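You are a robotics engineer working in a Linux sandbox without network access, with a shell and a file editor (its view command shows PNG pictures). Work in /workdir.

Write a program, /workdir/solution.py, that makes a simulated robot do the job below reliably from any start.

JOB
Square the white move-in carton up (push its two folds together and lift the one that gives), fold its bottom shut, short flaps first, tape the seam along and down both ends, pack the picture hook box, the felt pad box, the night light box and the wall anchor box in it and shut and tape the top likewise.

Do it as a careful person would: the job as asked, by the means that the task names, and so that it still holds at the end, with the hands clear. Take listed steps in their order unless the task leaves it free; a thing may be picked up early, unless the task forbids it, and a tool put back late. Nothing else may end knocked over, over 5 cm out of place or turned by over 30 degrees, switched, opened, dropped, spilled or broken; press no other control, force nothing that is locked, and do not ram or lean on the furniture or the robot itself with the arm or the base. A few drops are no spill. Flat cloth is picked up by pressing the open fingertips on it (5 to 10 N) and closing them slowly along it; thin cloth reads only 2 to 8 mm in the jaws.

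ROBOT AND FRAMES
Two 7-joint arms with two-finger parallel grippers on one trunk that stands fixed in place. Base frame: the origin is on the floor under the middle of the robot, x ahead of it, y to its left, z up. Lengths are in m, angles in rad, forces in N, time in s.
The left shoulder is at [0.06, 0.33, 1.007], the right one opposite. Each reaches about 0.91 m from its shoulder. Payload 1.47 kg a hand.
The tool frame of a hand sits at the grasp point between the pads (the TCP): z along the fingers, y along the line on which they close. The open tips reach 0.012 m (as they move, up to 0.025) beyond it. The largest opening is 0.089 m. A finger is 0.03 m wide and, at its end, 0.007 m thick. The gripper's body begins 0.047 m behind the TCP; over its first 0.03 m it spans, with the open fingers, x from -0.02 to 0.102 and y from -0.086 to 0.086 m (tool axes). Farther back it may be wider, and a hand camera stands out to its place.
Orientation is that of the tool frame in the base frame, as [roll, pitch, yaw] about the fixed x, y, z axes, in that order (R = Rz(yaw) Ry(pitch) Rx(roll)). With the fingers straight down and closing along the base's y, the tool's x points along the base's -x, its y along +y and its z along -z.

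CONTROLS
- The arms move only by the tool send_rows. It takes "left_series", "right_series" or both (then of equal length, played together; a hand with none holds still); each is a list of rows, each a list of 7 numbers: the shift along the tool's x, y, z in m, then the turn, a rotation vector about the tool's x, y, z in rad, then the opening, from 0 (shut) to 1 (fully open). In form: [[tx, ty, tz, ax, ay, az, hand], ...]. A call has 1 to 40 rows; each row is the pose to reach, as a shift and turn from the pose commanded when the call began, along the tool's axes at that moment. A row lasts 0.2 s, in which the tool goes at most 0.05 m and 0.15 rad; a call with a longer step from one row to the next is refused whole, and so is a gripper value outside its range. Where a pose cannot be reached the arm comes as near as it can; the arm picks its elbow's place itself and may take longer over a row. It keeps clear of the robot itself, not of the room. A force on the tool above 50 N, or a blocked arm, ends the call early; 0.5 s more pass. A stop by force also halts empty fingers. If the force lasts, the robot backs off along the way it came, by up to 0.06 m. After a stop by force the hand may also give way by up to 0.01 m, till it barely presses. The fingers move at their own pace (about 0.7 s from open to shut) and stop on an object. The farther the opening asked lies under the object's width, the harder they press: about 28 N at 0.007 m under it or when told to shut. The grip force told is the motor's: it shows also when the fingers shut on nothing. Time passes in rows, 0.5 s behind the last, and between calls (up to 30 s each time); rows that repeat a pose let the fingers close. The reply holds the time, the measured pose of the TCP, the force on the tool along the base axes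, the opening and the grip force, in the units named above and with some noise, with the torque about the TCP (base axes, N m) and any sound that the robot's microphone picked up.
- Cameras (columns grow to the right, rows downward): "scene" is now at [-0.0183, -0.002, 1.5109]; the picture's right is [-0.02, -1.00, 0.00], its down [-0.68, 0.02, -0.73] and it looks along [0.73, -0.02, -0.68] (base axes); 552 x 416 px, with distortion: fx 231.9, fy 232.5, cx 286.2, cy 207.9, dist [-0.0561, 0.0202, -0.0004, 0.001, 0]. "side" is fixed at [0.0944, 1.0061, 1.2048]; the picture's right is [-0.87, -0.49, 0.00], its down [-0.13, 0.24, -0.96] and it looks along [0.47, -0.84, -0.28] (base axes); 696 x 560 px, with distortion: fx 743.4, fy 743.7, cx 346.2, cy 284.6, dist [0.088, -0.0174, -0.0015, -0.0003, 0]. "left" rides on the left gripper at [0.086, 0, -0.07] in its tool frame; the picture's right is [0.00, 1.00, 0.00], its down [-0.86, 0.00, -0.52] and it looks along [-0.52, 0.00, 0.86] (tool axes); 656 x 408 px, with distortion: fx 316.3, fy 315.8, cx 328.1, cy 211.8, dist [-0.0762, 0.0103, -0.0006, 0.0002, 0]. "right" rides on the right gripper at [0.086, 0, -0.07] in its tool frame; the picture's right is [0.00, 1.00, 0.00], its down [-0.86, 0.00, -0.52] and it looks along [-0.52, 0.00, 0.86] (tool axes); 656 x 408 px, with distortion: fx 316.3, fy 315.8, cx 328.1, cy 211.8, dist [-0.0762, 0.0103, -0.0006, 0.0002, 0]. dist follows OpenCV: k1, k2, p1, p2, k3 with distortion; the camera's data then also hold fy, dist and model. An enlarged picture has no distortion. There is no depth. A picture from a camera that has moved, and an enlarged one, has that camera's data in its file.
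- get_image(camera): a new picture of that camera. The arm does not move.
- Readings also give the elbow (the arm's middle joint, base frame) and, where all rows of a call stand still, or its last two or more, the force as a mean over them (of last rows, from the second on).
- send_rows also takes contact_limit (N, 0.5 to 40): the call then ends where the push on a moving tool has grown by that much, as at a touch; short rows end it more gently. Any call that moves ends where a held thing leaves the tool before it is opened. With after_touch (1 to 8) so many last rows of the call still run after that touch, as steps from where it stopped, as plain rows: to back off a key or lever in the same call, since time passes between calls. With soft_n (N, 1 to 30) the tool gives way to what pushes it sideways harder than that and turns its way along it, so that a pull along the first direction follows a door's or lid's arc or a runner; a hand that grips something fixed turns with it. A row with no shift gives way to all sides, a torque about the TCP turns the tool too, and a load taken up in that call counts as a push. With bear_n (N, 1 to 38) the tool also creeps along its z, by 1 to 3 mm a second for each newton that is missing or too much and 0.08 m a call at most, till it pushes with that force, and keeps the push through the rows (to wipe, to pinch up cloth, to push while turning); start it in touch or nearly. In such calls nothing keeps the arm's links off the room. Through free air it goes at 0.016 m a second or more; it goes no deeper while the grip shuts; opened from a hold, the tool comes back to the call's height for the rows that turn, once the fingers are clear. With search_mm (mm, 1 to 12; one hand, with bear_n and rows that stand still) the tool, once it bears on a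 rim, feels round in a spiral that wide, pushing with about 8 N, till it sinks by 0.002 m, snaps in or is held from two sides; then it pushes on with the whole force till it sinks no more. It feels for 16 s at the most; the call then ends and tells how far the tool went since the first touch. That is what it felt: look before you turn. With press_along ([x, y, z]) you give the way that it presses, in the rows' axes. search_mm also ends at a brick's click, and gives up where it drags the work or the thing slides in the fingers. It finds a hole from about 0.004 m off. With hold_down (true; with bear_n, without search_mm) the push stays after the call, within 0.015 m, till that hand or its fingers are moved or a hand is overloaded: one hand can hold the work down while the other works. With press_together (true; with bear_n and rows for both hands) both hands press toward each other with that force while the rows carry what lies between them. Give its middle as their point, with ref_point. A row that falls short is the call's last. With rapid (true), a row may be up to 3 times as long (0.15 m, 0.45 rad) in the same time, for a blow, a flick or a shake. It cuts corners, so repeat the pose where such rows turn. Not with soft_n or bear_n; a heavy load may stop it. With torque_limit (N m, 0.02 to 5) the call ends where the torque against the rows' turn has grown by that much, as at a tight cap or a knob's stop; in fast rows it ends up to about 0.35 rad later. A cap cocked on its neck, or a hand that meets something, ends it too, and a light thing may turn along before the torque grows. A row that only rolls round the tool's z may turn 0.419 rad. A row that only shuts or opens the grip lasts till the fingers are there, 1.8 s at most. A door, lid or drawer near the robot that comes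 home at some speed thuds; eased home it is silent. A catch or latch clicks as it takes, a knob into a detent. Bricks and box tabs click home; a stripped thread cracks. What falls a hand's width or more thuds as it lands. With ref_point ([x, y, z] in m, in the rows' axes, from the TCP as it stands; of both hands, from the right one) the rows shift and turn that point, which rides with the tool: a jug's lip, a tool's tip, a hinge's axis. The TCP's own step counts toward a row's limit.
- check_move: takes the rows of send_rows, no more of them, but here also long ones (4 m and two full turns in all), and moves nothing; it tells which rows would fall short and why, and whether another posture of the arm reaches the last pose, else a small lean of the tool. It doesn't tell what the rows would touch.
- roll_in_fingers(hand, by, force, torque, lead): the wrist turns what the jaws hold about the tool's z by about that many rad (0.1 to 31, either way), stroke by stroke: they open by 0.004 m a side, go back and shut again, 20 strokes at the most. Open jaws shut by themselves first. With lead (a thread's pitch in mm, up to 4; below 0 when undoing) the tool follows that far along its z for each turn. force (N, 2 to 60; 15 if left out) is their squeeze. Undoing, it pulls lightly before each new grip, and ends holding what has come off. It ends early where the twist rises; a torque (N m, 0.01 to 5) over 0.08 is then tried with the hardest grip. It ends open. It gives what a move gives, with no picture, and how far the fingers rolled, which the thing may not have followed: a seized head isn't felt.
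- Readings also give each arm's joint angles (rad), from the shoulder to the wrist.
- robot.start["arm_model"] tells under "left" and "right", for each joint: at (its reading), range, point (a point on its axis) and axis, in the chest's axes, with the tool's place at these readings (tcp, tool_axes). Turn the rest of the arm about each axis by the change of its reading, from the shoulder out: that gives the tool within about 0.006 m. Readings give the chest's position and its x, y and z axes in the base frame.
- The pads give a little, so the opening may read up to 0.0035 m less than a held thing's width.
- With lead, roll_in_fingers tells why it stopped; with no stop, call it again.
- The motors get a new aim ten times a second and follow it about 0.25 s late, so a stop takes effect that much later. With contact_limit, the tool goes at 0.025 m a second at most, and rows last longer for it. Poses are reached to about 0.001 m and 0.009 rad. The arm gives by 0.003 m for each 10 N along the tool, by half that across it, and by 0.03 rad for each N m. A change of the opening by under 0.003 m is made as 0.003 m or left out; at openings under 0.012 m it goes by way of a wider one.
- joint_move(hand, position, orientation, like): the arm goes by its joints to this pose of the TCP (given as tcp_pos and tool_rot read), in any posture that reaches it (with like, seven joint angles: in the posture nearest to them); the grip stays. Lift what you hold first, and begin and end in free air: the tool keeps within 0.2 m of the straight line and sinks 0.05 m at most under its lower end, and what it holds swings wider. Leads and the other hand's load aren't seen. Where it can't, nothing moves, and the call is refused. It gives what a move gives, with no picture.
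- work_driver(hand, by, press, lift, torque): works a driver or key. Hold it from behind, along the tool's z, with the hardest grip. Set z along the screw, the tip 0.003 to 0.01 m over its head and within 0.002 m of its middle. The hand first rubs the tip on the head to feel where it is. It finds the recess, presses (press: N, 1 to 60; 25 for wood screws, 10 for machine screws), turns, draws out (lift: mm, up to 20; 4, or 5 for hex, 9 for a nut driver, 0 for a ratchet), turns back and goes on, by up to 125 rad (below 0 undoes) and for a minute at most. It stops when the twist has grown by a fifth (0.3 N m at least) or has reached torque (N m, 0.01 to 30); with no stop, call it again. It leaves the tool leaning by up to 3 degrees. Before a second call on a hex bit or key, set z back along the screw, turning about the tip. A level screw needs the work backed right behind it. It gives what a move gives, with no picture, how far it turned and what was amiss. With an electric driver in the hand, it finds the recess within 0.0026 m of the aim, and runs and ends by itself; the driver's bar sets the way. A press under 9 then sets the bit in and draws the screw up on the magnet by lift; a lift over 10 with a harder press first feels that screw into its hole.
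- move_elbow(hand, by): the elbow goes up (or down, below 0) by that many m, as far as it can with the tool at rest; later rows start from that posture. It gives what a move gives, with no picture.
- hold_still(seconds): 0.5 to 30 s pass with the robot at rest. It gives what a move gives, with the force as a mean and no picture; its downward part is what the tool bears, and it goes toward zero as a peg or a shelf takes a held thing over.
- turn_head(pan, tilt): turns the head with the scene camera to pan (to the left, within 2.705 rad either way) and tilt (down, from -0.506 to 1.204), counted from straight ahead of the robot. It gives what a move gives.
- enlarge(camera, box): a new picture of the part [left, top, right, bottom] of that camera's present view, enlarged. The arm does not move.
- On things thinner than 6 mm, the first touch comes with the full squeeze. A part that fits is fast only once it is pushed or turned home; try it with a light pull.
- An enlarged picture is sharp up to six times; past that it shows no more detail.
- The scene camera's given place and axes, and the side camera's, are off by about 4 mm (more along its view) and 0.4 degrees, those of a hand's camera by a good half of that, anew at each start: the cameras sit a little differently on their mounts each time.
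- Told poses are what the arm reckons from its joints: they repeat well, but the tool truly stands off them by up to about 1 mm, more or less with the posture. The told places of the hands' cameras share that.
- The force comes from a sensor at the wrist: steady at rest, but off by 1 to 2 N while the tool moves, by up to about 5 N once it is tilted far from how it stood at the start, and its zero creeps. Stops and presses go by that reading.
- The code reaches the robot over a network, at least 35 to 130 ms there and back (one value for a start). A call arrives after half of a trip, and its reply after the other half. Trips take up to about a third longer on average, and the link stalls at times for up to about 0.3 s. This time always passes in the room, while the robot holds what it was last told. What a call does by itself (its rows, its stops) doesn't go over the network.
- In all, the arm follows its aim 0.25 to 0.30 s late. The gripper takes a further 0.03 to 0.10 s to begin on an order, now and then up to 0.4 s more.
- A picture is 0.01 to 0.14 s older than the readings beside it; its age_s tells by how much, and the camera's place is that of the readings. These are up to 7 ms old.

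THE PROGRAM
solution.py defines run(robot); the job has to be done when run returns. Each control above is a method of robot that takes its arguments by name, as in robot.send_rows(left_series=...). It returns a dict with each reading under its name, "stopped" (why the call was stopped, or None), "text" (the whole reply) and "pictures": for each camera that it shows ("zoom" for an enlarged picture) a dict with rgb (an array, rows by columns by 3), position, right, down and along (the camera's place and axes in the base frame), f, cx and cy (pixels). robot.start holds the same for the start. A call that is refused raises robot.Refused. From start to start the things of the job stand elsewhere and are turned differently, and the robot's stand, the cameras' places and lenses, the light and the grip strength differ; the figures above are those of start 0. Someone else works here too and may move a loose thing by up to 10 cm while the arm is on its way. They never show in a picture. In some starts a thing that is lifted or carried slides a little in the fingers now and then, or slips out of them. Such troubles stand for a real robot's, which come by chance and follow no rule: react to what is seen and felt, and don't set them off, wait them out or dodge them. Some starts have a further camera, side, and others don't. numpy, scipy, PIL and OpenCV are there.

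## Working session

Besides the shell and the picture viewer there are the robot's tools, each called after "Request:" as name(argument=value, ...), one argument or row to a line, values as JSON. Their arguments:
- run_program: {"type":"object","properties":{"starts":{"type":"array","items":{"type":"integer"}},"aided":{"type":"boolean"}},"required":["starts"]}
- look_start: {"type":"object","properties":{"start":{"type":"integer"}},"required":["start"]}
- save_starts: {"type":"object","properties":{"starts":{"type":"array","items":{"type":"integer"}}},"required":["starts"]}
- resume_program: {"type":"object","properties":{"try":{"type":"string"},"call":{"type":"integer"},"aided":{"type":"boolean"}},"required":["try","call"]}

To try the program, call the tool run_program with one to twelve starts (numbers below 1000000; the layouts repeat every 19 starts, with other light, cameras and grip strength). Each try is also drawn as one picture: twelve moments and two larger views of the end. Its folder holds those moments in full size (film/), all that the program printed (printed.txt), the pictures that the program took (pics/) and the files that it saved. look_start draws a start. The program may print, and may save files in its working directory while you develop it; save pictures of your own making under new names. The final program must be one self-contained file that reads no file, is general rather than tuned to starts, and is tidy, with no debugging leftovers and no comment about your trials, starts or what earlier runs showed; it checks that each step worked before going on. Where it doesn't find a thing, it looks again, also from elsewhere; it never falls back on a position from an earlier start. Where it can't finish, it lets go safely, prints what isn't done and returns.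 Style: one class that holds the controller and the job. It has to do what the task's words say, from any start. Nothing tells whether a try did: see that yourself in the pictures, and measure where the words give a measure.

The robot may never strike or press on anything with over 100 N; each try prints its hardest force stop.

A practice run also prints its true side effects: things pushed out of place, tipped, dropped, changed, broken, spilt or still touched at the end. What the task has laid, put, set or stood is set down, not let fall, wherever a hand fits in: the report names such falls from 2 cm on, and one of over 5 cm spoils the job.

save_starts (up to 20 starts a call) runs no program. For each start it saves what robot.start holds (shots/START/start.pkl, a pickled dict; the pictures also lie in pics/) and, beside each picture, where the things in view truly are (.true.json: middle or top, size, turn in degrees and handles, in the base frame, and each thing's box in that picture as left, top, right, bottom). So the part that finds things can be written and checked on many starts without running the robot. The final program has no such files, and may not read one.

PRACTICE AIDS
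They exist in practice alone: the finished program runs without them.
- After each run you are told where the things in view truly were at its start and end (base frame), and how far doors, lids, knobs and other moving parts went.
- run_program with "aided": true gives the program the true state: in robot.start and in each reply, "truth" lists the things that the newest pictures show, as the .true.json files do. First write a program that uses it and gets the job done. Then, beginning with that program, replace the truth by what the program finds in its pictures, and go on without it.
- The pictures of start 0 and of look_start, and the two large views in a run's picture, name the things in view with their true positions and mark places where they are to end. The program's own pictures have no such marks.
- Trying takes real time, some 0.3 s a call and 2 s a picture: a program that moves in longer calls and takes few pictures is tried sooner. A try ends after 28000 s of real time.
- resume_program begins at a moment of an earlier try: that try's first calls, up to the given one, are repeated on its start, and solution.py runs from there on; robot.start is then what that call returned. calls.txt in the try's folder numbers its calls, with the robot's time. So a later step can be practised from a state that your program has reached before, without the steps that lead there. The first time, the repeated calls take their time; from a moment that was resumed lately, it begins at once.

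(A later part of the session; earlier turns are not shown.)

```bash
cd /workdir; cat src/b_ctrl.py; cat src/z_dev.py
```

```text
class CartonJob:
    """The two arms, the cameras and the steps of the job."""

    def __init__(self, robot):
        self.robot = robot
        self.reply = robot.start
        self.aim = {hand: self.pose(hand) for hand in HANDS}
        self.zero = {hand: np.zeros(3) for hand in HANDS}
        self.held = {hand: None for hand in HANDS}
        self.sounds = ""
        self.sight_error = np.zeros(3)
        self.overview = self.clearance = self.table_edge = None
        self.carton = self.bottom_near = self.gun = self.gun_home = None
        self.gun_hold = GUN_HOLD

    # Moving the arms

    def call(self, control, **arguments):
        reply = getattr(self.robot, control)(**arguments)
        if "left_tcp_pos" in reply:
            self.reply = reply
        self.sounds += " ".join(line for line in reply["text"].splitlines() if line.startswith("heard"))
        return reply

    def pose(self, hand):
        axes = Rotation.from_euler("xyz", self.reply[f"{hand}_tool_rot"]).as_matrix()
        return Pose(np.array(self.reply[f"{hand}_tcp_pos"]), axes, self.reply[f"{hand}_width"])

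    def tare(self, *hands):
        for hand in hands:
            self.zero[hand] = np.array(self.reply[f"{hand}_ft_force"])

    def force(self, hand):
        """The force that the hand exerts, counted from its last taring."""
        return self.zero[hand] - self.reply[f"{hand}_ft_force"]

    def wait(self, seconds):
        self.call("hold_still", seconds=seconds)

    def rows(self, paths, speed, turn):
        """Cut the hands' paths into rows that are played together."""
        rows, last = [], {hand: self.aim[hand] for hand in paths}
        for poses in zip(*paths.values()):
            goal = {hand: pose._replace(gap=last[hand].gap) if pose.gap is None else pose
                    for hand, pose in zip(paths, poses)}
            turns = {hand: turn_between(last[hand].axes, goal[hand].axes) for hand in paths}
            count = math.ceil(max(max(np.linalg.norm(goal[hand].at - last[hand].at) / speed,
                                      np.linalg.norm(turns[hand]) / turn, 1.0) for hand in paths))
            for share in np.arange(1, count + 1) / count:
                rows.append({hand: Pose(last[hand].at + (goal[hand].at - last[hand].at) * share,
                                        last[hand].axes @ Rotation.from_rotvec(turns[hand] * share).as_matrix(),
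                                        goal[hand].gap) for hand in paths})
            last = goal
        return rows

    def send(self, rows, **options):
        """One call of send_rows; returns why it ended early, if it did."""
        series = {}
        for hand in rows[0]:
            start = self.aim[hand]
            series[f"{hand}_series"] = [
                [*map(float, start.axes.T @ (row[hand].at - start.at)),
                 *map(float, turn_between(start.axes, row[hand].axes)),
                 float(np.clip(row[hand].gap / OPEN, 0.0, 1.0))] for row in rows]
        reply = self.call("send_rows", **series, **options)
        self.aim.update(rows[-1])
        reason = reply["stopped"] or next((line for line in reply["text"].splitlines() if "out of reach" in line), None)
        if reason:
            for hand in HANDS if reply["stopped"] else rows[0]:
                self.aim[hand] = self.pose(hand)._replace(gap=self.aim[hand].gap)
        return reason

    def move(self, paths, speed=FAST, turn=0.12):
        """Take each hand of paths through its poses, all in step."""
        rows = self.rows(paths, speed, turn)
        while rows:
            batch = rows[:min(40, int(2.8 / turn))]
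            reason = self.send(batch)
            if not reason:
                rows = rows[len(batch):]
                continue
            done = int(re.search(r"row (\d+)", reason + " row 1").group(1))
            if "out of reach" in reason:
                if any(np.linalg.norm(self.aim[hand].at - goal.at) > 0.012
                       or np.linalg.norm(turn_between(self.aim[hand].axes, goal.axes)) > 0.06
                       for hand, goal in batch[done - 1].items()):
                    raise OutOfReach(reason)
            elif "left the tool" in reason and not any(self.held[hand] and f"({hand} hand)" in reason for hand in HANDS):
                done = min(done, len(rows) - 1)
            else:
                raise Trouble(reason)
            rows = self.rows({hand: [row[hand] for row in rows[done:]] for hand in paths}, speed * 1.01, turn * 1.01)

    def go(self, hand, *poses, speed=FAST, turn=0.12):
        self.move({hand: poses}, speed, turn)

    def nudge(self, hand, by, speed=EASY):
        self.go(hand, shifted(self.aim[hand], by), speed=speed)

    def grip(self, hand, gap):
        """Open or shut the jaws where they are; returns the opening reached."""
        self.go(hand, self.aim[hand]._replace(gap=gap))
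        return self.pose(hand).gap

    def touch(self, hand, by, newtons=2.0):
        """Move until the hand meets something; returns whether it did."""
        rows = self.rows({hand: [shifted(self.aim[hand], by)]}, 0.002, 0.1)[:40]
        return bool(self.send(rows, contact_limit=newtons))

    def press(self, hand, direction, newtons, limit, give=0.0008):
        """Push on by short steps until the force is reached, leaving the other hand's hold alone."""
        gone = 0.0
        for _ in range(20):
            missing = newtons - self.force(hand) @ direction
            if abs(missing) < 0.2 * newtons:
                return
            step = float(np.clip(missing * give, -0.006, 0.006))
            gone += step
            if gone > limit:
                break
            self.nudge(hand, direction * step, SLOW)
        raise Trouble(f"the {hand} hand finds nothing firm to press on")

    def way(self, hand, goal, height):
        """A way through free air, no lower than height, that keeps the wrist within its turn."""
        start = self.aim[hand]
        (swing, twist), (goal_swing, goal_twist) = swing_twist(start.axes), swing_twist(goal.axes)
        wound = bearing(start.at - SHOULDERS[hand]) + math.degrees(self.reply[f"{hand}_joint angles"][6])
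        twist = wound + wrap(twist - wound)
        goal_twist = LEAST_TWIST[hand] + (goal_twist - LEAST_TWIST[hand]) % 360
        begin, end = (pose.at + UP * max(0.0, height - pose.at[2]) for pose in (start, goal))
        poses = [within_reach(hand, Pose(begin + (end - begin) * share,
                                         from_swing_twist(swing + (goal_swing - swing) * share,
                                                          twist + (goal_twist - twist) * share), goal.gap))
                 for share in np.linspace(0, 1, 7)]
        return [poses[0]._replace(gap=start.gap)] + poses[1:] + [within_reach(hand, goal)]

    def travel(self, goals, height):
        """Take hands through free air to their goals; an arm that gets stuck goes by its joints."""
        try:
            self.move({hand: self.way(hand, goal, height) for hand, goal in goals.items()})
        except OutOfReach:
            for hand, goal in goals.items():
                above = self.way(hand, goal, height)[-2]
                try:
                    self.call("joint_move", hand=hand, position=above.at.tolist(), like=self.posture(hand, above),
                              orientation=Rotation.from_matrix(above.axes).as_euler("xyz").tolist())
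                except self.robot.Refused as refusal:
                    raise Trouble(f"the {hand} arm finds no way: {refusal}") from refusal
                self.aim[hand] = self.pose(hand)._replace(gap=self.aim[hand].gap)
                self.go(hand, above, within_reach(hand, goal))

    @staticmethod
    def posture(hand, pose):
        """Joint angles with the elbow up and the wrist unwound, near this pose."""
        azimuth = bearing(pose.at - SHOULDERS[hand])
        twist = wrap(swing_twist(pose.axes)[1] - azimuth)
        return [math.radians(azimuth), 0.0, 0.0, 1.8, 0.0, 1.3, math.radians(twist)]

    def park(self, *hands, height=1.06):
        self.travel({hand: Pose(PARKED[hand], frame(-UP, AHEAD)) for hand in hands}, height)


import pickle, json, time, traceback, os
from PIL import Image
np.set_printoptions(precision=4, suppress=True, linewidth=220)
LOG = open('log.txt', 'w')
def log(*a): print(*a, file=LOG, flush=True)
def P(p): return '(%.4f,%.4f,%.1f)' % tuple(p) if p is not None else None
_fit = fit_edges
FITS = []
def fit_edges(picture, edges, guess, shift, turn):
    t = time.time(); r = _fit(picture, edges, guess, shift, turn)
    im = np.ascontiguousarray(picture['rgb']).copy()
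    for a, b in edges:
        for k in np.linspace(0, 1, max(2, int(np.linalg.norm(b - a) / 0.008))):
            u = project(picture, placed(r[0], a + (b - a) * k)); cv2.circle(im, (int(u[0] * 16), int(u[1] * 16)), 14, (255, 0, 255), -1, cv2.LINE_AA, 4)
    FITS.append(1); Image.fromarray(im).save('fit_%03d.png' % len(FITS))
    log('  fit', len(FITS), P(guess), '->', P(r[0]), 'seen %.2f' % r[1], '%.1fs' % (time.time() - t))
    return r
class Dev(CartonJob):
    def __init__(s, robot):
        s.lastf = {h: 0 for h in HANDS}; s.n = 0; s.T = {}; s.said = {}
        super().__init__(robot); s.truth(robot.start)
    def truth(s, r):
        s.cur = {t['name'].replace('white move-in carton', 'C').strip(): t for t in r.get('truth') or []}
        s.T.update(s.cur)
    def state(s):
        o = []
        for n, t in sorted(s.cur.items()):
            if 'now' in t:
                if n.endswith(('back wall', 'right wall')): continue
                k = ''.join(w[0] if w != 'back' else 'k' for w in n.split()[1:]); v = '%d' % round(t['now'])
            elif 'gun' in n and s.held['right']:
                p = s.pose('right'); A = np.diag([1, -1, -1]) @ GUN_HOLD.axes @ p.axes.T; c = A @ (np.array(t['centre']) - p.at); h = A @ (np.array(t['centre']) - t['handles'][0])
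                k = 'inhand'; v = '%d,%d,%d/%d' % (*np.round(c * 500) * 2, round(math.degrees(math.atan2(h[2], h[0]))))
            elif 'centre' in t: k = n.split()[-2 if 'box' in n else -1][:4]; v = '%s/%d/%d' % (','.join('%.3f' % x for x in t['centre']), t.get('yaw', 0), t.get('tilt', 0))
            else: continue
            if s.said.get(k, '0') != v: o.append(k + '=' + v); s.said[k] = v
        return ' '.join(o)
    def call(s, control, **a):
        r = super().call(control, **a); s.n += 1; s.truth(r)
        if 'left_tcp_pos' in r and control not in ('enlarge', 'get_image'):
            hs = [h for h in HANDS if h + '_series' in a or a.get('hand') == h or np.linalg.norm(s.force(h) - s.lastf[h]) > 2.5]
            for h in hs: s.lastf[h] = s.force(h)
            extra = [l[:150] for l in r['text'].split('\n') if not l.startswith(('clock', 'left_', 'right_', 'chest', 'head', 'left joints', 'right joints', 'stops so far'))]
            extra = ['TOUCH' if 'as much as was asked' in e else e for e in extra]
            log(s.n, *['%s%s F%s%s' % (h[0].upper(), ','.join('%.3f' % x for x in r[h + '_tcp_pos']), ','.join('%.1f' % x for x in s.force(h)), ' w%.4f' % r[h + '_width'] if r[h + '_finger_force'] > 3 and r[h + '_width'] > 0.001 else '') for h in hs], *extra, '|', s.state())
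        else:
            st = s.state()
            if st: log(s.n, control, '|', st)
        return r
    def note(s, *a): log('  note', *a)
    def best_spot(s, wish, yaws, zones, foot, poses, swept=None):
        r = super().best_spot(wish, yaws, zones, foot, poses, swept)
        log('  spot', P(wish), '->', P(r), 'room %.3f foot %.3f reach' % (s.room(placed(r, zones)[None])[0], placed(r, foot)[:, 0].min() - s.table_edge), np.round([spare_reach(h, p) for h, p in poses(r)], 3))
        im = np.repeat(np.clip(128 + s.clearance * 1500, 0, 255).astype(np.uint8)[..., None], 3, 2); im[s.clearance < 0] = (200, 0, 0)
        for q in ((placed(r, zones)[:, :2] - MAP_CORNER) / MAP_CELL).astype(int): im[q[0], q[1]] = (0, 0, 255)
        im[int((s.table_edge - MAP_CORNER[0]) / MAP_CELL)] = (0, 255, 0)
        Image.fromarray(im[::-1, ::-1]).save('spot_%03d.png' % s.n)
        return r
    def save(s, name):
        d = {k: v for k, v in s.__dict__.items() if k != 'robot'}
        pickle.dump(json.loads('{}') or freeze(d), open('state_%s.pkl' % name, 'wb')); log('=== %s call %d t=%.0f carton %s' % (name, s.n, s.reply['clock'], P(s.carton)))
    def load(s, path):
        s.__dict__.update(thaw(pickle.load(open(path, 'rb')))); s.reply = dict(s.reply, **{k: v for k, v in s.robot.start.items() if k.startswith(('left_', 'right_'))}); s.said = {}; s.gun_hold = s.gun_hold if s.held['right'] else GUN_HOLD
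    def snap(s, at, radius=0.25): s.look_at(np.array(at, float), radius)
def freeze(o):
    if isinstance(o, (Pose, Place)): return {'__nt': type(o).__name__, 'v': [freeze(x) for x in o]}
    if isinstance(o, dict): return {k: freeze(v) for k, v in o.items()}
    if isinstance(o, (list, tuple)): return type(o)(freeze(x) for x in o)
    return o
def thaw(o):
    if isinstance(o, dict): return globals()[o['__nt']](*[thaw(x) for x in o['v']]) if '__nt' in o else {k: thaw(v) for k, v in o.items()}
    if isinstance(o, (list, tuple)): return type(o)(thaw(x) for x in o)
    return o
def run(robot):
    j = Dev(robot)
    if STATE: j.load(STATE)
    try:
        for i, step in enumerate(STEPS):
            j.save('%d_%s' % (i, step.split('(')[0].replace('j.', '')))
            exec(step if '(' in step else 'j.%s()' % step, dict(globals(), j=j))
        j.save('end')
    except Exception:
        log(*[l.strip()[-70:] for l in traceback.format_exc().split('\n')[1:] if 'File' in l][2:], traceback.format_exc().split('\n')[-2]); j.save('fail')
        if j.carton: j.snap(point(j.carton, z=0.85), 0.35)
```

```bash
cd /workdir; cat src/c_see.py
```

```text
    # Looking

    def picture(self, control, **arguments):
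        picture = dict(next(iter(self.call(control, **arguments)["pictures"].values())))
        if arguments["camera"] == "scene":
            picture["position"] = np.asarray(picture["position"]) + self.sight_error
        return picture

    def look_around(self):
        self.overview = self.picture("get_image", camera="scene")
        return self.overview

    def look_at(self, spot, radius):
        """An enlarged picture of the scene camera."""
        rows, columns = self.overview["rgb"].shape[:2]
        half = self.overview["f"] * radius / ((spot - self.overview["position"]) @ self.overview["along"])
        half = np.minimum([half, half * rows / columns], [columns / 2, rows / 2])
        middle = np.clip(project(self.overview, spot), half, [columns, rows] - half)
        return self.picture("enlarge", camera="scene", box=[int(v) for v in (*(middle - half), *(middle + half))])

    def views(self, hand, spot):
        """Pictures of the table: from the head, and then from a hand held over it."""
        yield self.look_around()
        self.park(*HANDS)
        yield self.look_around()
        self.travel({hand: Pose(np.array([0.45, spot[1], 1.1]), leaning(-AHEAD, 45, AHEAD), OPEN)}, 1.06)
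        picture = self.picture("get_image", camera=hand)
        self.park(hand)
        yield picture

    def find_flat(self):
        """The flat carton; its yaw points from the fold that stays down to the fold that lifts."""
        def stencil(along, across):
            outside = np.maximum(abs(along) - FLAT[0] / 2, abs(across) - FLAT[1] / 2)
            return outside < 0, (outside >= 0) & (outside < 0.02)

        for view in self.views("right", SHOULDERS["right"]):
            masks = colours(plan_view(view, FLAT_TOP))
            rough, score = best_match([masks["white"], masks["blue"]], stencil, 0.26, range(-180, 0, 4))
            if score < 0.7:
                continue
            picture = self.look_at(point(rough, z=FLAT_TOP), 0.32)
            flat, seen = fit_edges(picture, FLAT_EDGES, rough, 0.02, 5)
            if seen < 0.6:
                continue
            grey = picture["rgb"].mean(-1).astype(np.float32)
            slots = []
            for side in (-1, 1):
                strip = lattice(side * (LENGTH - WIDTH) / 2 + np.linspace(-0.008, 0.008, 17),
                                np.r_[-0.115:-0.06:0.005, 0.065:0.12:0.005], FLAT_TOP)
                shade = np.median(sample(grey, project(picture, placed(flat, strip))), axis=1)
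                slots.append(shade.min() / shade.max())
            return flat if slots[0] < slots[1] else flat._replace(yaw=flat.yaw + 180)
        raise Trouble("the flat carton is not to be seen")

    def fit_flat(self, guess):
        """The flat carton where it should be, or else wherever it has got to."""
        picture = self.look_at(point(guess, z=FLAT_TOP), 0.32)
        flat, seen = fit_edges(picture, FLAT_EDGES, guess, 0.025, 6)
        return flat if seen > 0.6 else self.find_flat()

    def find_shape(self, guess, shapes):
        """Which of these shapes the carton has, and its place: near the guess, or wherever it has got to."""
        for shift, turn in ((0.02, 8), (0.12, 24)):
            middle = placed(guess, np.mean([shape.base.mean(0) + shape.rise / 2 for shape in shapes.values()], axis=0))
            picture = self.look_at(middle, 0.24 + shift)
            fits = {name: fit_edges(picture, seen_edges(picture, guess, shape), guess, shift, turn)
                    for name, shape in shapes.items()}
            name = max(fits, key=lambda key: fits[key][1])
            if fits[name][1] > 0.6:
                return name, fits[name][0]
        raise Trouble("the carton does not stand as it should")

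    def find_carton(self, middle, longs=(None,), short=None, shears=(0,)):
        """Look where the standing carton is now."""
        shapes = {(long, shear): standing(middle, long, short, shear) for long in longs for shear in shears}
        self.carton = self.find_shape(self.carton, shapes)[1]
        return self.carton

    def find_open_tube(self):
        return self.find_carton(ON_FLAPS, (0,), 0, (-12, -8, -4, 0, 4, 8, 12))

    def find_gun(self):
        """The middle of the gun's roll, and the way that its tip points."""
        def stencil(along, across):
            radius = np.hypot(along, across)
            handle = (abs(along + 0.125) < 0.055) & (abs(across - GUN_GRIP[1]) < 0.012)
            return radius < 0.03, (radius > 0.038) & (radius < 0.052), handle

        for view in self.views("right", PARKED["right"]):
            masks = colours(plan_view(view, TABLE + 0.05))
            rough, score = best_match([masks["red"], masks["orange"], masks["red"]], stencil, 0.2, range(-180, 180, 6))
            gun = self.fit_gun(rough) if score > 0.6 else None
            if gun:
                return gun
        raise Trouble("the tape gun is not to be seen")

    def fit_gun(self, guess):
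        gun, seen = fit_edges(self.look_at(point(guess, -0.05, z=TABLE + 0.04), 0.2), GUN_EDGES, guess, 0.015, 8)
        return gun if seen > 0.55 else None

    def gun_in_hand(self):
        """How the hand camera sees the gun slid and turned between the pads, as a pose in the gun's frame."""
        pads = Pose(GUN_GRIP, frame(heading(90), AHEAD))
        seen_from = inverse(joined(joined(self.pose("right"), inverse(GUN_HOLD)), pads))
        picture = self.picture("get_image", camera="right")
        picture.update({key: seen_from.axes @ picture[key] for key in ("right", "down", "along")},
                       position=seen_from.at + seen_from.axes @ picture["position"])
        edges = [(np.array(edge) - pads.at) @ pads.axes for edge in GUN_EDGES if edge[0][0] < 0.02]
        slip, seen = fit_edges(picture, edges, Place(0.0, 0.0, 0.0), 0.012, 10)
        return joined(joined(pads, lying_pose(slip)), inverse(pads)) if seen > 0.4 else None

    def map_table(self):
        """Chart the table's front edge and how far each spot lies from the things around the carton."""
        cells = lattice(*(MAP_CORNER[i] + MAP_CELL * np.arange(MAP_SHAPE[i]) for i in range(2)), 0.0)
        view = plan_view(self.overview, TABLE)
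        blue = colours(view)["blue"]
        middle = abs(cells[0, :, 1] + 0.15) < 0.4
        light = np.where(blue, view[..., 2], 0)[:, middle]
        rows = np.percentile(light, 70, axis=1)
        self.table_edge = cells[np.argmax(rows > 0.75 * np.median(light[light > 0])), 0, 0]
        along, across = local(self.carton, cells)
        flat = (abs(along) < FLAT[0] / 2 + 0.014) & (abs(across) < FLAT[1] / 2 + 0.014)
        taken = ~blue & ~flat & (cells[..., 0] > self.table_edge + 0.015)
        taken = cv2.morphologyEx(np.uint8(taken), cv2.MORPH_OPEN, np.ones((8, 8), np.uint8))
        along, across = local(self.gun, cells)
        taken[np.hypot(along, across) < 0.056] = 1
        taken[(along > -0.19) & (along < 0.12) & (abs(across - GUN_GRIP[1]) < 0.015)] = 1
        self.clearance = MAP_CELL * (cv2.distanceTransform(1 - taken, cv2.DIST_L2, 5)
                                     - cv2.distanceTransform(taken, cv2.DIST_L2, 5))

    def room(self, points):
        """How far the nearest of each set of points stays from other things."""
        return sample(self.clearance, ((points[..., :2] - MAP_CORNER) / MAP_CELL)[..., ::-1]).min(-1)

    def best_spot(self, wish, yaws, zones, foot, poses, swept=None):
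        """The place near wish with room in its zones, the table under its foot and its poses in reach."""
        grid = lattice(np.arange(0.42, 0.76, 0.01), np.arange(-0.5, 0.15, 0.01), 0.0).reshape(-1, 3)
        best = (-np.inf, wish)
        for yaw in yaws:
            origin = Place(0.0, 0.0, yaw)
            margins = [self.room(grid[:, None] + placed(origin, zones)),
                       grid[:, 0] + placed(origin, foot)[:, 0].min() - self.table_edge]
            margins += [spare_reach(hand, shifted(pose, grid)) for hand, pose in poses(origin)]
            for share in (0.25, 0.5, 0.75) if swept is not None else ():
                passing = grid[:, None] * share + placed(between(wish, origin, share), swept)
                margins.append(self.room(passing) + 0.012)
            score = (np.minimum(np.min(margins, axis=0), 0.015) * 30 + np.minimum(margins, 0.03).sum(0)
                     - np.linalg.norm(grid - point(wish), axis=1) - 0.002 * abs(yaw - wish.yaw))
            if score.max() > best[0]:
                best = (score.max(), Place(*grid[score.argmax(), :2], yaw))
        return best[1]
```

```bash
cd /workdir; cat src/d_job.py
```

```text
    # Squaring the carton up

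    def survey(self):
        self.park(*HANDS, height=1.0)
        self.call("turn_head", pan=-0.12, tilt=0.87)
        self.carton = self.calibrate(self.find_flat())
        self.look_around()
        self.gun = self.find_gun()
        self.map_table()

    def calibrate(self, flat):
        """Correct the scene camera's place by the hand camera's nearer view of the flat carton."""
        for _ in range(3):
            self.travel({"right": Pose(point(flat, z=0.98) - 0.05 * AHEAD, leaning(-AHEAD, 20, AHEAD), OPEN)}, 1.0)
            near, seen = fit_edges(self.picture("get_image", camera="right"), FLAT_EDGES, flat, 0.035, 4)
            self.park("right", height=1.0)
            before, flat = flat, self.fit_flat(flat)
            if seen > 0.6 and apart(flat, before) < 0.004:
                self.sight_error = self.sight_error + point(near) - point(flat)
                return near
        raise Trouble("the cameras do not agree on the flat carton")

    @staticmethod
    def squaring_hands(flat):
        """The hand that stops the one fold and the hand that lifts the other."""
        return HANDS if sin(flat.yaw) < 0 else HANDS[::-1]

    @staticmethod
    def stopping(flat, angle, squeeze):
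        """Shut fingers against the fold that stays down; they lean away as the wall comes up."""
        way = heading(flat.yaw)
        lean, rise = np.interp(angle, [45, 75, 100], [15, 42, 50]), np.interp(angle, [45, 80, 100], [0, 0.032, 0.045])
        edge = point(flat, -FLAT[0] / 2, z=TABLE + 0.0035 + rise) - 0.02 * AHEAD
        edge += way * (squeeze + rise * math.tan(math.radians(90 - max(angle, 45))))
        return tips_at(edge - 0.007 * (way * cos(lean) + UP * sin(lean)), leaning(-way, lean, AHEAD))

    @staticmethod
    def lifting(flat, angle, squeeze):
        """Open fingers astride the fold that gives, on its arc."""
        way, gap, lean = heading(flat.yaw), 0.05, 20
        fold = point(flat, (LENGTH - WIDTH) / 2 + WIDTH * cos(angle), z=TABLE + CARD + WIDTH * sin(angle))
        drop = np.interp(angle, [25, 70, 85, 100], [-0.0008, 0.0135, 0.0135, 0.017])
        slope = min(sin(lean) / cos(lean), cos(angle) / sin(angle))
        edge = fold - 0.02 * AHEAD - UP * drop + way * (CARD * sin(angle) - max(drop, 0.0) * slope)
        edge -= squeeze * (way * cos(min(angle, 45)) + UP * sin(min(angle, 45)) * (angle > 10))
        return tips_at(edge - (way * cos(lean) - UP * sin(lean)) * gap / 2, leaning(way, lean, AHEAD), gap)

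    @staticmethod
    def dragging(flat, height):
        axes = leaning(-AHEAD, 8, heading(wrap(flat.yaw + 90, 180)))
        return tips_at(point(flat, z=FLAT_TOP + height), axes, OPEN)

    def flat_spot(self, flat):
        """Where the flat carton leaves room for a hand at each fold."""
        stop, lifter = self.squaring_hands(flat)
        body = patch(-FLAT[0] / 2, FLAT[0] / 2, -FLAT[1] / 2, FLAT[1] / 2)
        near = 0.02 * np.sign(sin(flat.yaw))
        zones = np.vstack([body, patch(-FLAT[0] / 2 - 0.04, -FLAT[0] / 2, -FLAT[1] / 2, FLAT[1] / 2),
                           patch(FLAT[0] / 2, FLAT[0] / 2 + 0.065, near - 0.02, near + 0.02)])

        def poses(place):
            return [(stop, self.stopping(place, 2, -0.015)), (lifter, self.lifting(place, 2, -0.015)),
                    (lifter, self.lifting(place, 110, 0.0)), (lifter, self.lifting(place, 133, 0.0)),
                    *self.clamp(self.lying(place), LENGTH, TABLE + 0.1, 60 if stop == "left" else -30).items()]

        square = 90 * np.sign(sin(flat.yaw))
        wish = flat._replace(yaw=square + wrap(flat.yaw - square))
        foot = patch(-FLAT[0] / 2 - 0.02, 0.1, -0.05, 0.05)
        return self.best_spot(wish, square + np.arange(-20, 21, 4), zones, foot, poses, body)

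    def make_room(self):
        """Press on the flat carton and slide it clear of its neighbours."""
        for _ in range(4):
            spot = self.flat_spot(self.carton)
            self.travel({"right": self.dragging(self.carton, 0.1)}, 0.95)
            flat = self.fit_flat(self.carton)
            if apart(flat, self.carton) > 0.02:
                self.park("right", height=0.95)
                self.carton = self.find_flat()
                continue
            self.go("right", self.dragging(flat, 0.015))
            self.tare("right")
            if not self.touch("right", -0.03 * UP):
                raise Trouble("the flat carton is not under the hand")
            self.press("right", -UP, 7.0, 0.015, give=0.0004)
            height = self.aim["right"].at[2] - self.dragging(flat, 0.0).at[2]
            flat = flat._replace(yaw=spot.yaw + wrap(flat.yaw - spot.yaw))
            self.go("right", *(self.dragging(between(flat, spot, share), height) for share in (0.25, 0.5, 0.75, 1.0)),
                    speed=EASY, turn=0.05)
            self.go("right", self.dragging(spot, 0.02), speed=EASY)
            self.go("right", shifted(self.lifting(spot, 2, -0.015), 0.15 * UP))
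            self.carton = self.fit_flat(spot)
            if apart(self.carton, spot) < 0.012 and abs(wrap(self.carton.yaw - spot.yaw)) < 4:
                return
        raise Trouble("the flat carton does not slide clear")

    def square_up(self):
        """Square the carton, and again from where it has sunk to if it does not stay up."""
        angle = 2
        for _ in range(3):
            self.lift_fold(self.carton, angle)
            angle, self.carton = self.find_shape(self.carton, {angle: tube(angle) for angle in (4, 15, 30, 45, 60, 74, 86)})
            if angle > 70:
                self.bottom_near = self.squaring_hands(self.carton)[0] == "left"
                self.carton = self.lying(self.carton, angle)
                return
        raise Trouble("the carton does not stay square")

    def lift_fold(self, flat, start):
        """Push the folds together, lift the one that gives and bend the creases past square."""
        stop, lifter = self.squaring_hands(flat)
        way = heading(flat.yaw)
        stances = {stop: self.stopping(flat, 2, -0.014), lifter: self.lifting(flat, 2, -0.014)}
        self.travel({hand: shifted(pose, 0.17 * UP) for hand, pose in stances.items()}, 0.96)
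        if start == 2 and apart(self.fit_flat(flat), flat) > 0.008:
            raise Moved("the flat carton has been moved")
        self.move({hand: [shifted(pose, 0.008 * UP)] for hand, pose in stances.items()})
        self.tare(*HANDS)
        errors = {}
        for hand, pose in stances.items():
            self.touch(hand, -0.022 * UP)
            error = self.pose(hand).at[2] - touching(TABLE * UP, UP, pose.axes, pose.gap).at[2]
            errors[hand] = UP * error * (abs(error) < 0.003)
            self.nudge(hand, 0.003 * UP)

        def play(angles, squeezes, speed):
            self.move({stop: [shifted(self.stopping(flat, *step), errors[stop]) for step in zip(angles, squeezes)],
                       lifter: [shifted(self.lifting(flat, *step), errors[lifter]) for step in zip(angles, squeezes)]},
                      speed)

        play([start] * 3, [-0.014, 0.0, 0.007], SLOW)
        for first, last in ((2, 10), (10, 20), (20, 35), (35, 55), (55, 75), (75, 103)):
            if last > start:
                angles = np.linspace(max(first, start), last, 6)[1:]
                play(angles, np.interp(angles, [20, 60], [0.007, 0.0]), EASY)
            if np.linalg.norm(self.force(lifter)) > 30:
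                raise Trouble("the fold does not give")
        self.move({stop: [within_reach(stop, shifted(self.aim[stop], (UP - way) * 0.04 * step)) for step in range(1, 6)],
                   lifter: [self.lifting(flat, angle, 0.0) for angle in (106, 111, 118, 125, 131)]}, EASY)
        self.wait(5)
        self.go(lifter, *(self.lifting(flat, angle, 0.0) for angle in range(125, 84, -8)),
                shifted(self.lifting(flat, 80, -0.01), 0.04 * UP), speed=EASY)
        self.nudge(lifter, 0.06 * UP + 0.12 * way, FAST)

    # Turning it over

    @staticmethod
    def lying(flat, angle=80):
        """The middle of the squared carton, with its yaw from left to right."""
        return Place(*point(flat, (cos(angle) - 1) * WIDTH / 2)[:2], wrap(flat.yaw + 90, 180) - 90)

    @staticmethod
    def clamp(place, span, z, pitch, squeeze=0.0):
        """The hands on two opposite walls: the left is a pivot, the right's two fingers do the turning."""
        way = heading(place.yaw)
        wrist = UP * cos(pitch) - heading(place.yaw + 90) * sin(pitch)
        pivot, turner = leaning(-way, 28, -way), frame(-way * sin(26) - wrist * cos(26), way)
        middle, half = point(place, z=z), (span + 2 * CARD) / 2 - squeeze
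        return {"left": tips_at(middle - way * half + 0.012 * pivot[:, 0], pivot),
                "right": tips_at(middle + way * half + 0.012 * turner[:, 0], turner, 0.06)}

    def roll(self, start, end, span, heights, pitches):
        """Clamp the carton between the hands, lift it, give it a quarter turn and set it down."""
        def play(steps, speed):
            poses = [self.clamp(place, span, z, pitch, squeeze) for place, z, pitch, squeeze in steps]
            self.move({hand: [pose[hand] for pose in poses] for hand in HANDS}, speed)

        def clamped():
            return min(abs(self.force(hand) @ heading(start.yaw)) for hand in HANDS) > 4.0

        (low, high, rest), (first, last) = heights, pitches
        self.travel(self.clamp(start, span, low + 0.17, np.clip(first, 0, 45), -0.035), low + 0.19)
        play([(start, low + 0.1, first, -0.03), (start, low, first, -0.025)], FAST)
        self.tare(*HANDS)
        play([(start, low, first, 0.008)], 0.006)
        if not clamped():
            raise Trouble("the carton is not between the hands")
        play([(start, high, first, 0.008)] + [(between(start, end, share), high, first + (last - first) * share, 0.008)
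                                              for share in np.linspace(0, 1, 10)[1:]], 0.02)
        if not clamped():
            raise Trouble("the carton has left the hands")
        play([(end, rest + 0.01, last, 0.008)], EASY)
        play([(end, rest, last, 0.008), (end, rest, last, -0.004), (end, rest, last, -0.025)], SLOW)
        above = self.clamp(end, span, rest + 0.17, np.clip(last, 0, 45), -0.04)
        self.move({hand: [shifted(self.aim[hand], 0.03 * UP), within_reach(hand, above[hand])] for hand in HANDS})
        self.carton = end

    def work_spot(self, middle):
        """Where both hands can shut and tape the carton whose walls have their middle at this height."""
        def poses(place):
            top = middle + HEIGHT / 2
            return [*((hand, self.folding_short(hand, place, middle, angle)) for hand in HANDS for angle in (0, 110)),
                    ("left", self.holding_strip(place, top)), *(("left", self.folding_long("left", place, middle, *step)) for step in ((85,), (0, 0.03, 0.075))),
                    ("left", self.holding_seam(place, top)), ("right", self.taping(place, 0.15, top + 0.03, 0)),
                    ("right", self.taping(place, -0.135, top - 0.06, 46)), ("right", self.taping(place, -0.125, top, 46)),
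                    *self.clamp(place._replace(yaw=place.yaw - 90), WIDTH, middle, -30).items()]

        foot = patch(-LENGTH / 2, LENGTH / 2, -WIDTH / 2, WIDTH / 2)
        hands = patch(-0.03, 0.03, -WIDTH / 2 - 0.055, WIDTH / 2 + 0.055), patch(0.0, LENGTH / 2 + 0.05, -0.035, 0.035)
        zones = np.vstack([foot, *hands]) if middle < ON_END else foot
        return self.best_spot(Place(0.56, -0.16, -22), range(-34, -9, 4), zones, foot * 0.85, poses)

    @staticmethod
    def pinching(place, height, gap):
        """The right hand on the rim of the long flap that faces it."""
        return tips_at(point(place, 0.0, -WIDTH / 2, ON_FLAPS + HEIGHT / 2 + FLAP + height),
                       frame(-UP, heading(place.yaw)), gap)

    def stand_up(self):
        """Roll the squared carton onto its top flaps."""
        lying = self.carton
        spot = self.work_spot(ON_FLAPS)
        first = 60 if self.bottom_near else -30

        def poses(place):
            return [*self.clamp(place, LENGTH, ON_FLAPS + 0.035, 30 - first).items(),
                    ("right", self.pinching(place, 0.0, 0.0))]

        zones = np.array([heading(angle) * 0.135 for angle in range(0, 360, 15)])
        foot = patch(-LENGTH / 2, LENGTH / 2, -WIDTH / 2, WIDTH / 2)
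        end = self.best_spot(spot._replace(yaw=-80), range(-100, -69, 5), zones, foot, poses)
        self.roll(lying, end, LENGTH, (TABLE + (WIDTH + CARD) / 2, 0.902, ON_FLAPS), (first, 30 - first))
        self.park("left")
        self.find_open_tube()

    def swing_round(self):
        """Take the carton by a flap and slide it round until its seam points at the robot."""
        spot = self.work_spot(ON_FLAPS)
        for _ in range(3):
            self.travel({"right": self.pinching(self.carton, 0.03, 0.04)}, 1.05)
            start = self.find_open_tube()
            self.go("right", self.pinching(start, 0.02, 0.04), self.pinching(start, -0.025, 0.04), speed=EASY)
            if self.grip("right", 0.0) > 0.002:
                self.go("right", *(self.pinching(between(start, spot, share), -0.025, 0.0)
                                   for share in np.linspace(0, 1, 9)[1:]), speed=0.008, turn=0.05)
                self.carton = spot
            self.grip("right", 0.03)
            self.nudge("right", 0.06 * UP)
            self.travel({"right": self.folding_short("right", spot, ON_FLAPS, 0, 0.11, 0.02)}, 1.045)
            self.find_open_tube()
            if apart(self.carton, spot) < 0.02 and abs(self.carton.yaw - spot.yaw) < 5:
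                return
        raise Trouble("the carton does not slide round")

    def turn_upright(self):
        """Two quarter turns, by way of standing on an end."""
        spot = self.work_spot(UPRIGHT)
        start = self.find_carton(ON_FLAPS)
        start, end = (place._replace(yaw=place.yaw - 90) for place in (start, spot))
        self.roll(start, end, WIDTH, (ON_FLAPS, 0.92, ON_END), (60, -30))
        self.roll(end, end, WIDTH, (ON_END, 0.878, UPRIGHT), (60, -30))
        self.carton = spot
        self.find_carton(UPRIGHT, (0,), 0)

    # Folding the flaps

    @staticmethod
    def on_flap(hinge, outward, angle, radius, off, axes, side=1):
        """Shut fingers on the outer face (side -1: the inner) of a flap that is folded in by this angle."""
        normal = (outward * cos(angle) + UP * sin(angle)) * side
        return touching(hinge + radius * (UP * cos(angle) - outward * sin(angle)) + normal * (CARD / 2 + off),
                        normal, axes)

    def folding_short(self, hand, place, middle, angle, radius=0.05, off=0.0):
        """The right hand takes the far short flap, the left hand the near one."""
        sign, leans = (1, [-0.25, 0.03, 0.03]) if hand == "right" else (-1, [0.35, 0.35, 0.1])
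        lean = np.interp(angle, [20, 80, 150], leans)
        outward = heading(place.yaw) * sign
        axes = frame(-UP - outward * lean + heading(place.yaw + 90) * sign * 0.13, outward)
        hinge = point(place, sign * LENGTH / 2, 0.0, middle + SHORT_HINGE)
        return self.on_flap(hinge, outward, angle, radius, off, axes)

    def folding_long(self, hand, place, middle, angle, radius=0.05, off=0.0, along=0.0):
        sign, back = (1, 0.45) if hand == "left" else (-1, 0.0)
        outward = heading(place.yaw + 90) * sign
        hinge = point(place, along, sign * WIDTH / 2, middle + HEIGHT / 2)
        axes = frame(-UP - 0.5 * outward + back * heading(place.yaw), outward)
        return self.on_flap(hinge, outward, angle, radius, off, axes)

    @staticmethod
    def holding_short(place, z):
        """Wide open jaws with a fingertip on each short flap."""
        outward = heading(place.yaw - 90)
        return touching(point(place, 0.0, -0.025, z), UP, leaning(outward, 12, outward), OPEN)

    @staticmethod
    def holding_seam(place, z):
        """Open jaws with a fingertip on each long flap, near the end where the tape comes last."""
        way = heading(place.yaw)
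        return touching(point(place, -0.05, 0.0, z), UP, leaning(-way, 28, way), 0.06)

    @staticmethod
    def holding_strip(place, z):
        """Shut fingers on the left long flap, out of the gun's way."""
        return touching(point(place, -0.02, 0.058, z), UP, leaning(heading(place.yaw + 90), 35, heading(place.yaw)))

    def spreading(self, hand, place, middle, angle, radius=0.05, off=0.0):
        """Shut fingers on the inner face of a long flap that is bent outward by this angle."""
        outward = heading(place.yaw + (90 if hand == "left" else -90))
        hinge = point(place, z=middle + HEIGHT / 2) + outward * WIDTH / 2
        return self.on_flap(hinge, outward, -angle, radius, off, leaning(outward, 15, outward), side=-1)

    def bend_pair(self, pose, middle, most, backstop):
        """Bend two facing flaps in turn, and so long that they stay; the idle hand keeps the carton from sliding."""
        def poses(hand, *steps):
            return [pose(hand, self.carton, middle, *step) for step in steps]

        for hand, idle in (HANDS[::-1], HANDS):
            self.move({hand: poses(hand, (0, 0.055, 0.014)), idle: poses(idle, (0, backstop, 0.014))}, 0.02)
            self.tare(hand)
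            self.move({hand: poses(hand, (0, 0.055)), idle: poses(idle, (0, backstop))}, SLOW)
            self.go(hand, *poses(hand, *((angle, 0.052) for angle in np.linspace(0, most, 12)[1:])), speed=0.008)
            self.wait(6)
            if np.linalg.norm(self.force(hand)) < 1.0:
                raise Trouble("a flap has slipped from under the finger")
            self.go(hand, *poses(hand, *((angle,) for angle in np.linspace(most, 45, 5)), (25, 0.06, 0.01)), speed=EASY)
            self.move({hand: poses(hand, (0, 0.055, 0.014)), idle: poses(idle, (0, backstop, 0.014))}, 0.02)
        self.move({hand: [within_reach(hand, poses(hand, (0, 0.11, 0.014))[0])] for hand in HANDS})

    def fold_short_flaps(self, middle):
        self.travel({hand: self.folding_short(hand, self.carton, middle, 0, 0.11, 0.014) for hand in HANDS}, middle + 0.18)
        self.bend_pair(self.folding_short, middle, 110, -0.008)

    def crease_short_flaps(self, most, seconds):
        """Press both short flaps so far into the empty carton that they spring back no higher than its rim."""
        def play(steps, speed):
            self.move({hand: [self.folding_short(hand, self.carton, ON_FLAPS, *step) for step in steps]
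                       for hand in HANDS}, speed)

        self.find_carton(ON_FLAPS, (0,))
        play([(20, 0.1), (50, 0.052)], 0.02)
        play([(angle, 0.052) for angle in np.linspace(60, most, 10)], 0.008)
        self.wait(seconds)
        play([(angle,) for angle in np.linspace(most, 70, 6)] + [(20, 0.1)], EASY)

    def stop_right_wall(self, place):
        self.go("right", self.folding_long("right", place, ON_FLAPS, 0, -0.008, 0.03))
        self.go("right", self.folding_long("right", place, ON_FLAPS, 0, -0.008), speed=0.008)

    def pin_short_flaps(self, place):
        """Press both short flaps down on the boxes, which also keeps the carton in its place."""
        self.travel({"right": self.holding_short(place, UPRIGHT + 0.15)}, UPRIGHT + 0.18)
        self.tare("right")
        self.go("right", self.holding_short(place, UPRIGHT + 0.09))
        self.go("right", self.holding_short(place, UPRIGHT + 0.025), speed=0.008)
        self.press("right", -UP, 12.0, 0.025)

    def fold_long_flaps(self, middle):
        """Fold the long flaps over the short ones and end with the left hand on both."""
        top, packed = middle + HEIGHT / 2 + CARD / 2, middle == UPRIGHT

        def ready(hand, height=0.0):
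            return shifted(self.folding_long(hand, self.carton, middle, 0, 0.03, 0.075), height * UP)

        def fold(hand, along):
            def poses(*angles):
                return [self.folding_long(hand, place, middle, angle, np.interp(angle, [0, 45], [0.062, 0.048]), 0.0, along)
                        for angle in angles]

            self.go(hand, ready(hand))
            self.tare(hand)
            self.go(hand, *poses(0), speed=EASY)
            for angles in ((10, 20), (30, 40), (55, 70, 85, 95)):
                self.go(hand, *poses(*angles), speed=0.008)
                if np.linalg.norm(self.force(hand)) > 22:
                    raise Trouble("a long flap catches on the short ones")

        self.travel({hand: ready(hand, 0.11) for hand in HANDS}, middle + 0.18)
        place = self.find_carton(middle, (-35, -45, -55) if packed else (0,))
        if packed:
            self.pin_short_flaps(place)
        else:
            self.stop_right_wall(place)
        fold("left", 0.0)
        if packed:
            self.go("right", self.holding_short(place, top + 0.1), speed=0.025)
            self.go("right", ready("right", 0.1))
        self.press("left", -UP, 18.0, 0.02)
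        fold("right", 0.05)
        self.go("left", self.folding_long("left", place, middle, 50, 0.06, 0.04), speed=EASY)
        self.travel({"left": self.holding_seam(place, top + 0.075)}, top + 0.1)
        self.tare("left")
        self.go("left", self.holding_seam(place, top + 0.003), speed=0.008)
        self.press("left", -UP, 12.0, 0.02)
        self.go("right", self.folding_long("right", place, middle, 60, 0.05, 0.05, 0.05), ready("right", 0.1))
        self.press("left", -UP, 16.0, 0.02)

    # Taping

    def gripping_gun(self, gun, height, gap, tilt=0.0):
        turn = Rotation.from_euler("x", tilt, degrees=True).as_matrix()
        tilted = Pose(GUN_RIM - turn @ GUN_RIM + height * UP, turn)
        return joined(joined(lying_pose(gun), tilted), self.gun_hold)._replace(gap=gap)

    def taping(self, place, along, z, lean):
        """The hand that has the gun's roller here, with the handle leaning toward the near end."""
        axes = frame(heading(place.yaw - 90), heading(place.yaw) * sin(lean) - UP * cos(lean))
        return joined(Pose(point(place, along, 0.0, z) - axes @ ROLLER, axes), self.gun_hold)

    def take_gun(self):
        for _ in range(3):
            self.travel({"right": self.gripping_gun(self.gun, 0.13, 0.06)}, 1.03)
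            gun, seen = fit_edges(self.picture("get_image", camera="right"), GUN_EDGES, self.gun, 0.02, 6)
            if seen > 0.5:
                self.go("right", self.gripping_gun(gun, 0.04, 0.06))
                self.tare("right")
                self.go("right", self.gripping_gun(gun, 0.0, 0.06), speed=EASY)
                if abs(self.grip("right", 0.0) - 0.023) < 0.005:
                    self.gun, self.gun_home, self.held["right"] = gun, self.gun_home or gun, "tape gun"
                    return
                self.grip("right", 0.06)
                self.nudge("right", 0.1 * UP)
            self.park("right")
            self.gun = self.find_gun()
        raise Trouble("the tape gun is not to be had")

    def gun_way(self, place, top):
        """From lying at a place to hanging by the carton. Lifted level, the gun would sag in the jaws."""
        nearer = Place(min(place.x, 0.67), max(place.y, -0.55), -35.0)
        poses = [self.gripping_gun(between(place, nearer, share), height, 0.0, tilt) for share, height, tilt in (
            (0.0, 0.0, 0), (0.1, 0.001, 0), (0.7, 0.001, 0), (0.8, 0.001, 15), (0.9, 0.001, 30), (1.0, 0.001, 45), (1.0, 0.1, 65))]
        return poses + [self.taping(self.carton._replace(x=nearer.x - 0.09, y=nearer.y + 0.08), 0.0, top + 0.06, 0)]

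    def put_gun_back(self, top):
        *low, raised, hanging = self.gun_way(self.gun_home, top)
        self.go("right", hanging, raised, shifted(low[-1], 0.02 * UP), speed=0.03, turn=0.09)
        self.held["right"] = None
        self.go("right", *low[::-1], speed=EASY, turn=0.07)
        self.grip("right", 0.06)
        self.nudge("right", 0.12 * UP, FAST)
        self.gun = self.gun_home

    def lay_tape(self, middle):
        """Roll the tape up the far wall, along the seam and down the near wall, and cut it."""
        place, way = self.carton, heading(self.carton.yaw)
        top, end = middle + HEIGHT / 2 + CARD / 2, (LENGTH + CARD) / 2 + ROLLER_RADIUS

        def roll(*steps):
            self.go("right", *(self.taping(place, *step) for step in steps), speed=0.006, turn=0.05)

        def bear(direction, newtons):
            """Press the roller on; returns where it is aimed for that, along the seam and in height."""
            self.press("right", direction, newtons, 0.035, 0.0004 if direction[2] else 0.0009)
            gun = joined(self.aim["right"], inverse(self.gun_hold))
            aimed = gun.at + gun.axes @ ROLLER
            return local(place, aimed)[0], aimed[2]

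        def listen(stretch):
            if "rip" not in self.sounds:
                raise Trouble(f"no tape comes off on the {stretch}")
            self.sounds = ""

        self.go("right", *self.gun_way(self.gun, top), self.taping(place, end + 0.014, top + 0.04, 0), speed=0.03, turn=0.09)
        self.go("right", self.taping(place, end + 0.014, top - TAPE_END, 0), speed=0.02)
        self.press("left", -UP, 16.0, 0.02)
        self.tare("right")
        self.sounds = ""
        for depth in (TAPE_END / 2, 0.0):
            far, _ = bear(-way, 5.0)
            roll((far, top - depth, 0))
        listen("far wall")
        clear = top + ROLLER_RADIUS + 0.003
        roll((far + 0.002, top + 0.007, 0), (far - 0.002, clear, 0), (far - 0.014, clear, 0))
        for along in (0.08, 0.03):
            _, height = bear(-UP, 7.0)
            roll((along, height, 0))
        listen("seam")
        self.go("left", shifted(self.aim["left"], 0.03 * UP)._replace(gap=0.07), speed=EASY)
        self.go("left", self.holding_strip(place, top + 0.03))
        self.tare("left")
        self.go("left", self.holding_strip(place, top), speed=0.008)
        self.press("left", -UP, 16.0, 0.02)
        roll((-0.03, height, 15), (-0.09, height, 46))
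        near = far - 2 * end + 0.005
        roll((near + 0.016, height, 46))
        listen("seam")
        roll((near + 0.008, height + 0.005, 46), (near - 0.004, height, 46), (near - 0.004, top - 0.004, 46))
        self.tare("right")
        for depth in (TAPE_END / 2, TAPE_END):
            near, _ = bear(way, 5.0)
            roll((near, top - depth, 46))
        listen("near wall")
        for lean in (42, 39, 36, 33):
            if "snap" not in self.sounds:
                roll((near, top - TAPE_END, lean))
        roll((near - 0.025, top - TAPE_END, 44))
        if "snap" not in self.sounds:
            raise Trouble("the tape is not cut")
        self.move({"right": [self.taping(place, near - 0.025, top + 0.04, 40)],
                   "left": [within_reach("left", self.holding_strip(place, top + 0.1))]}, 0.02)
        self.park("left")
```

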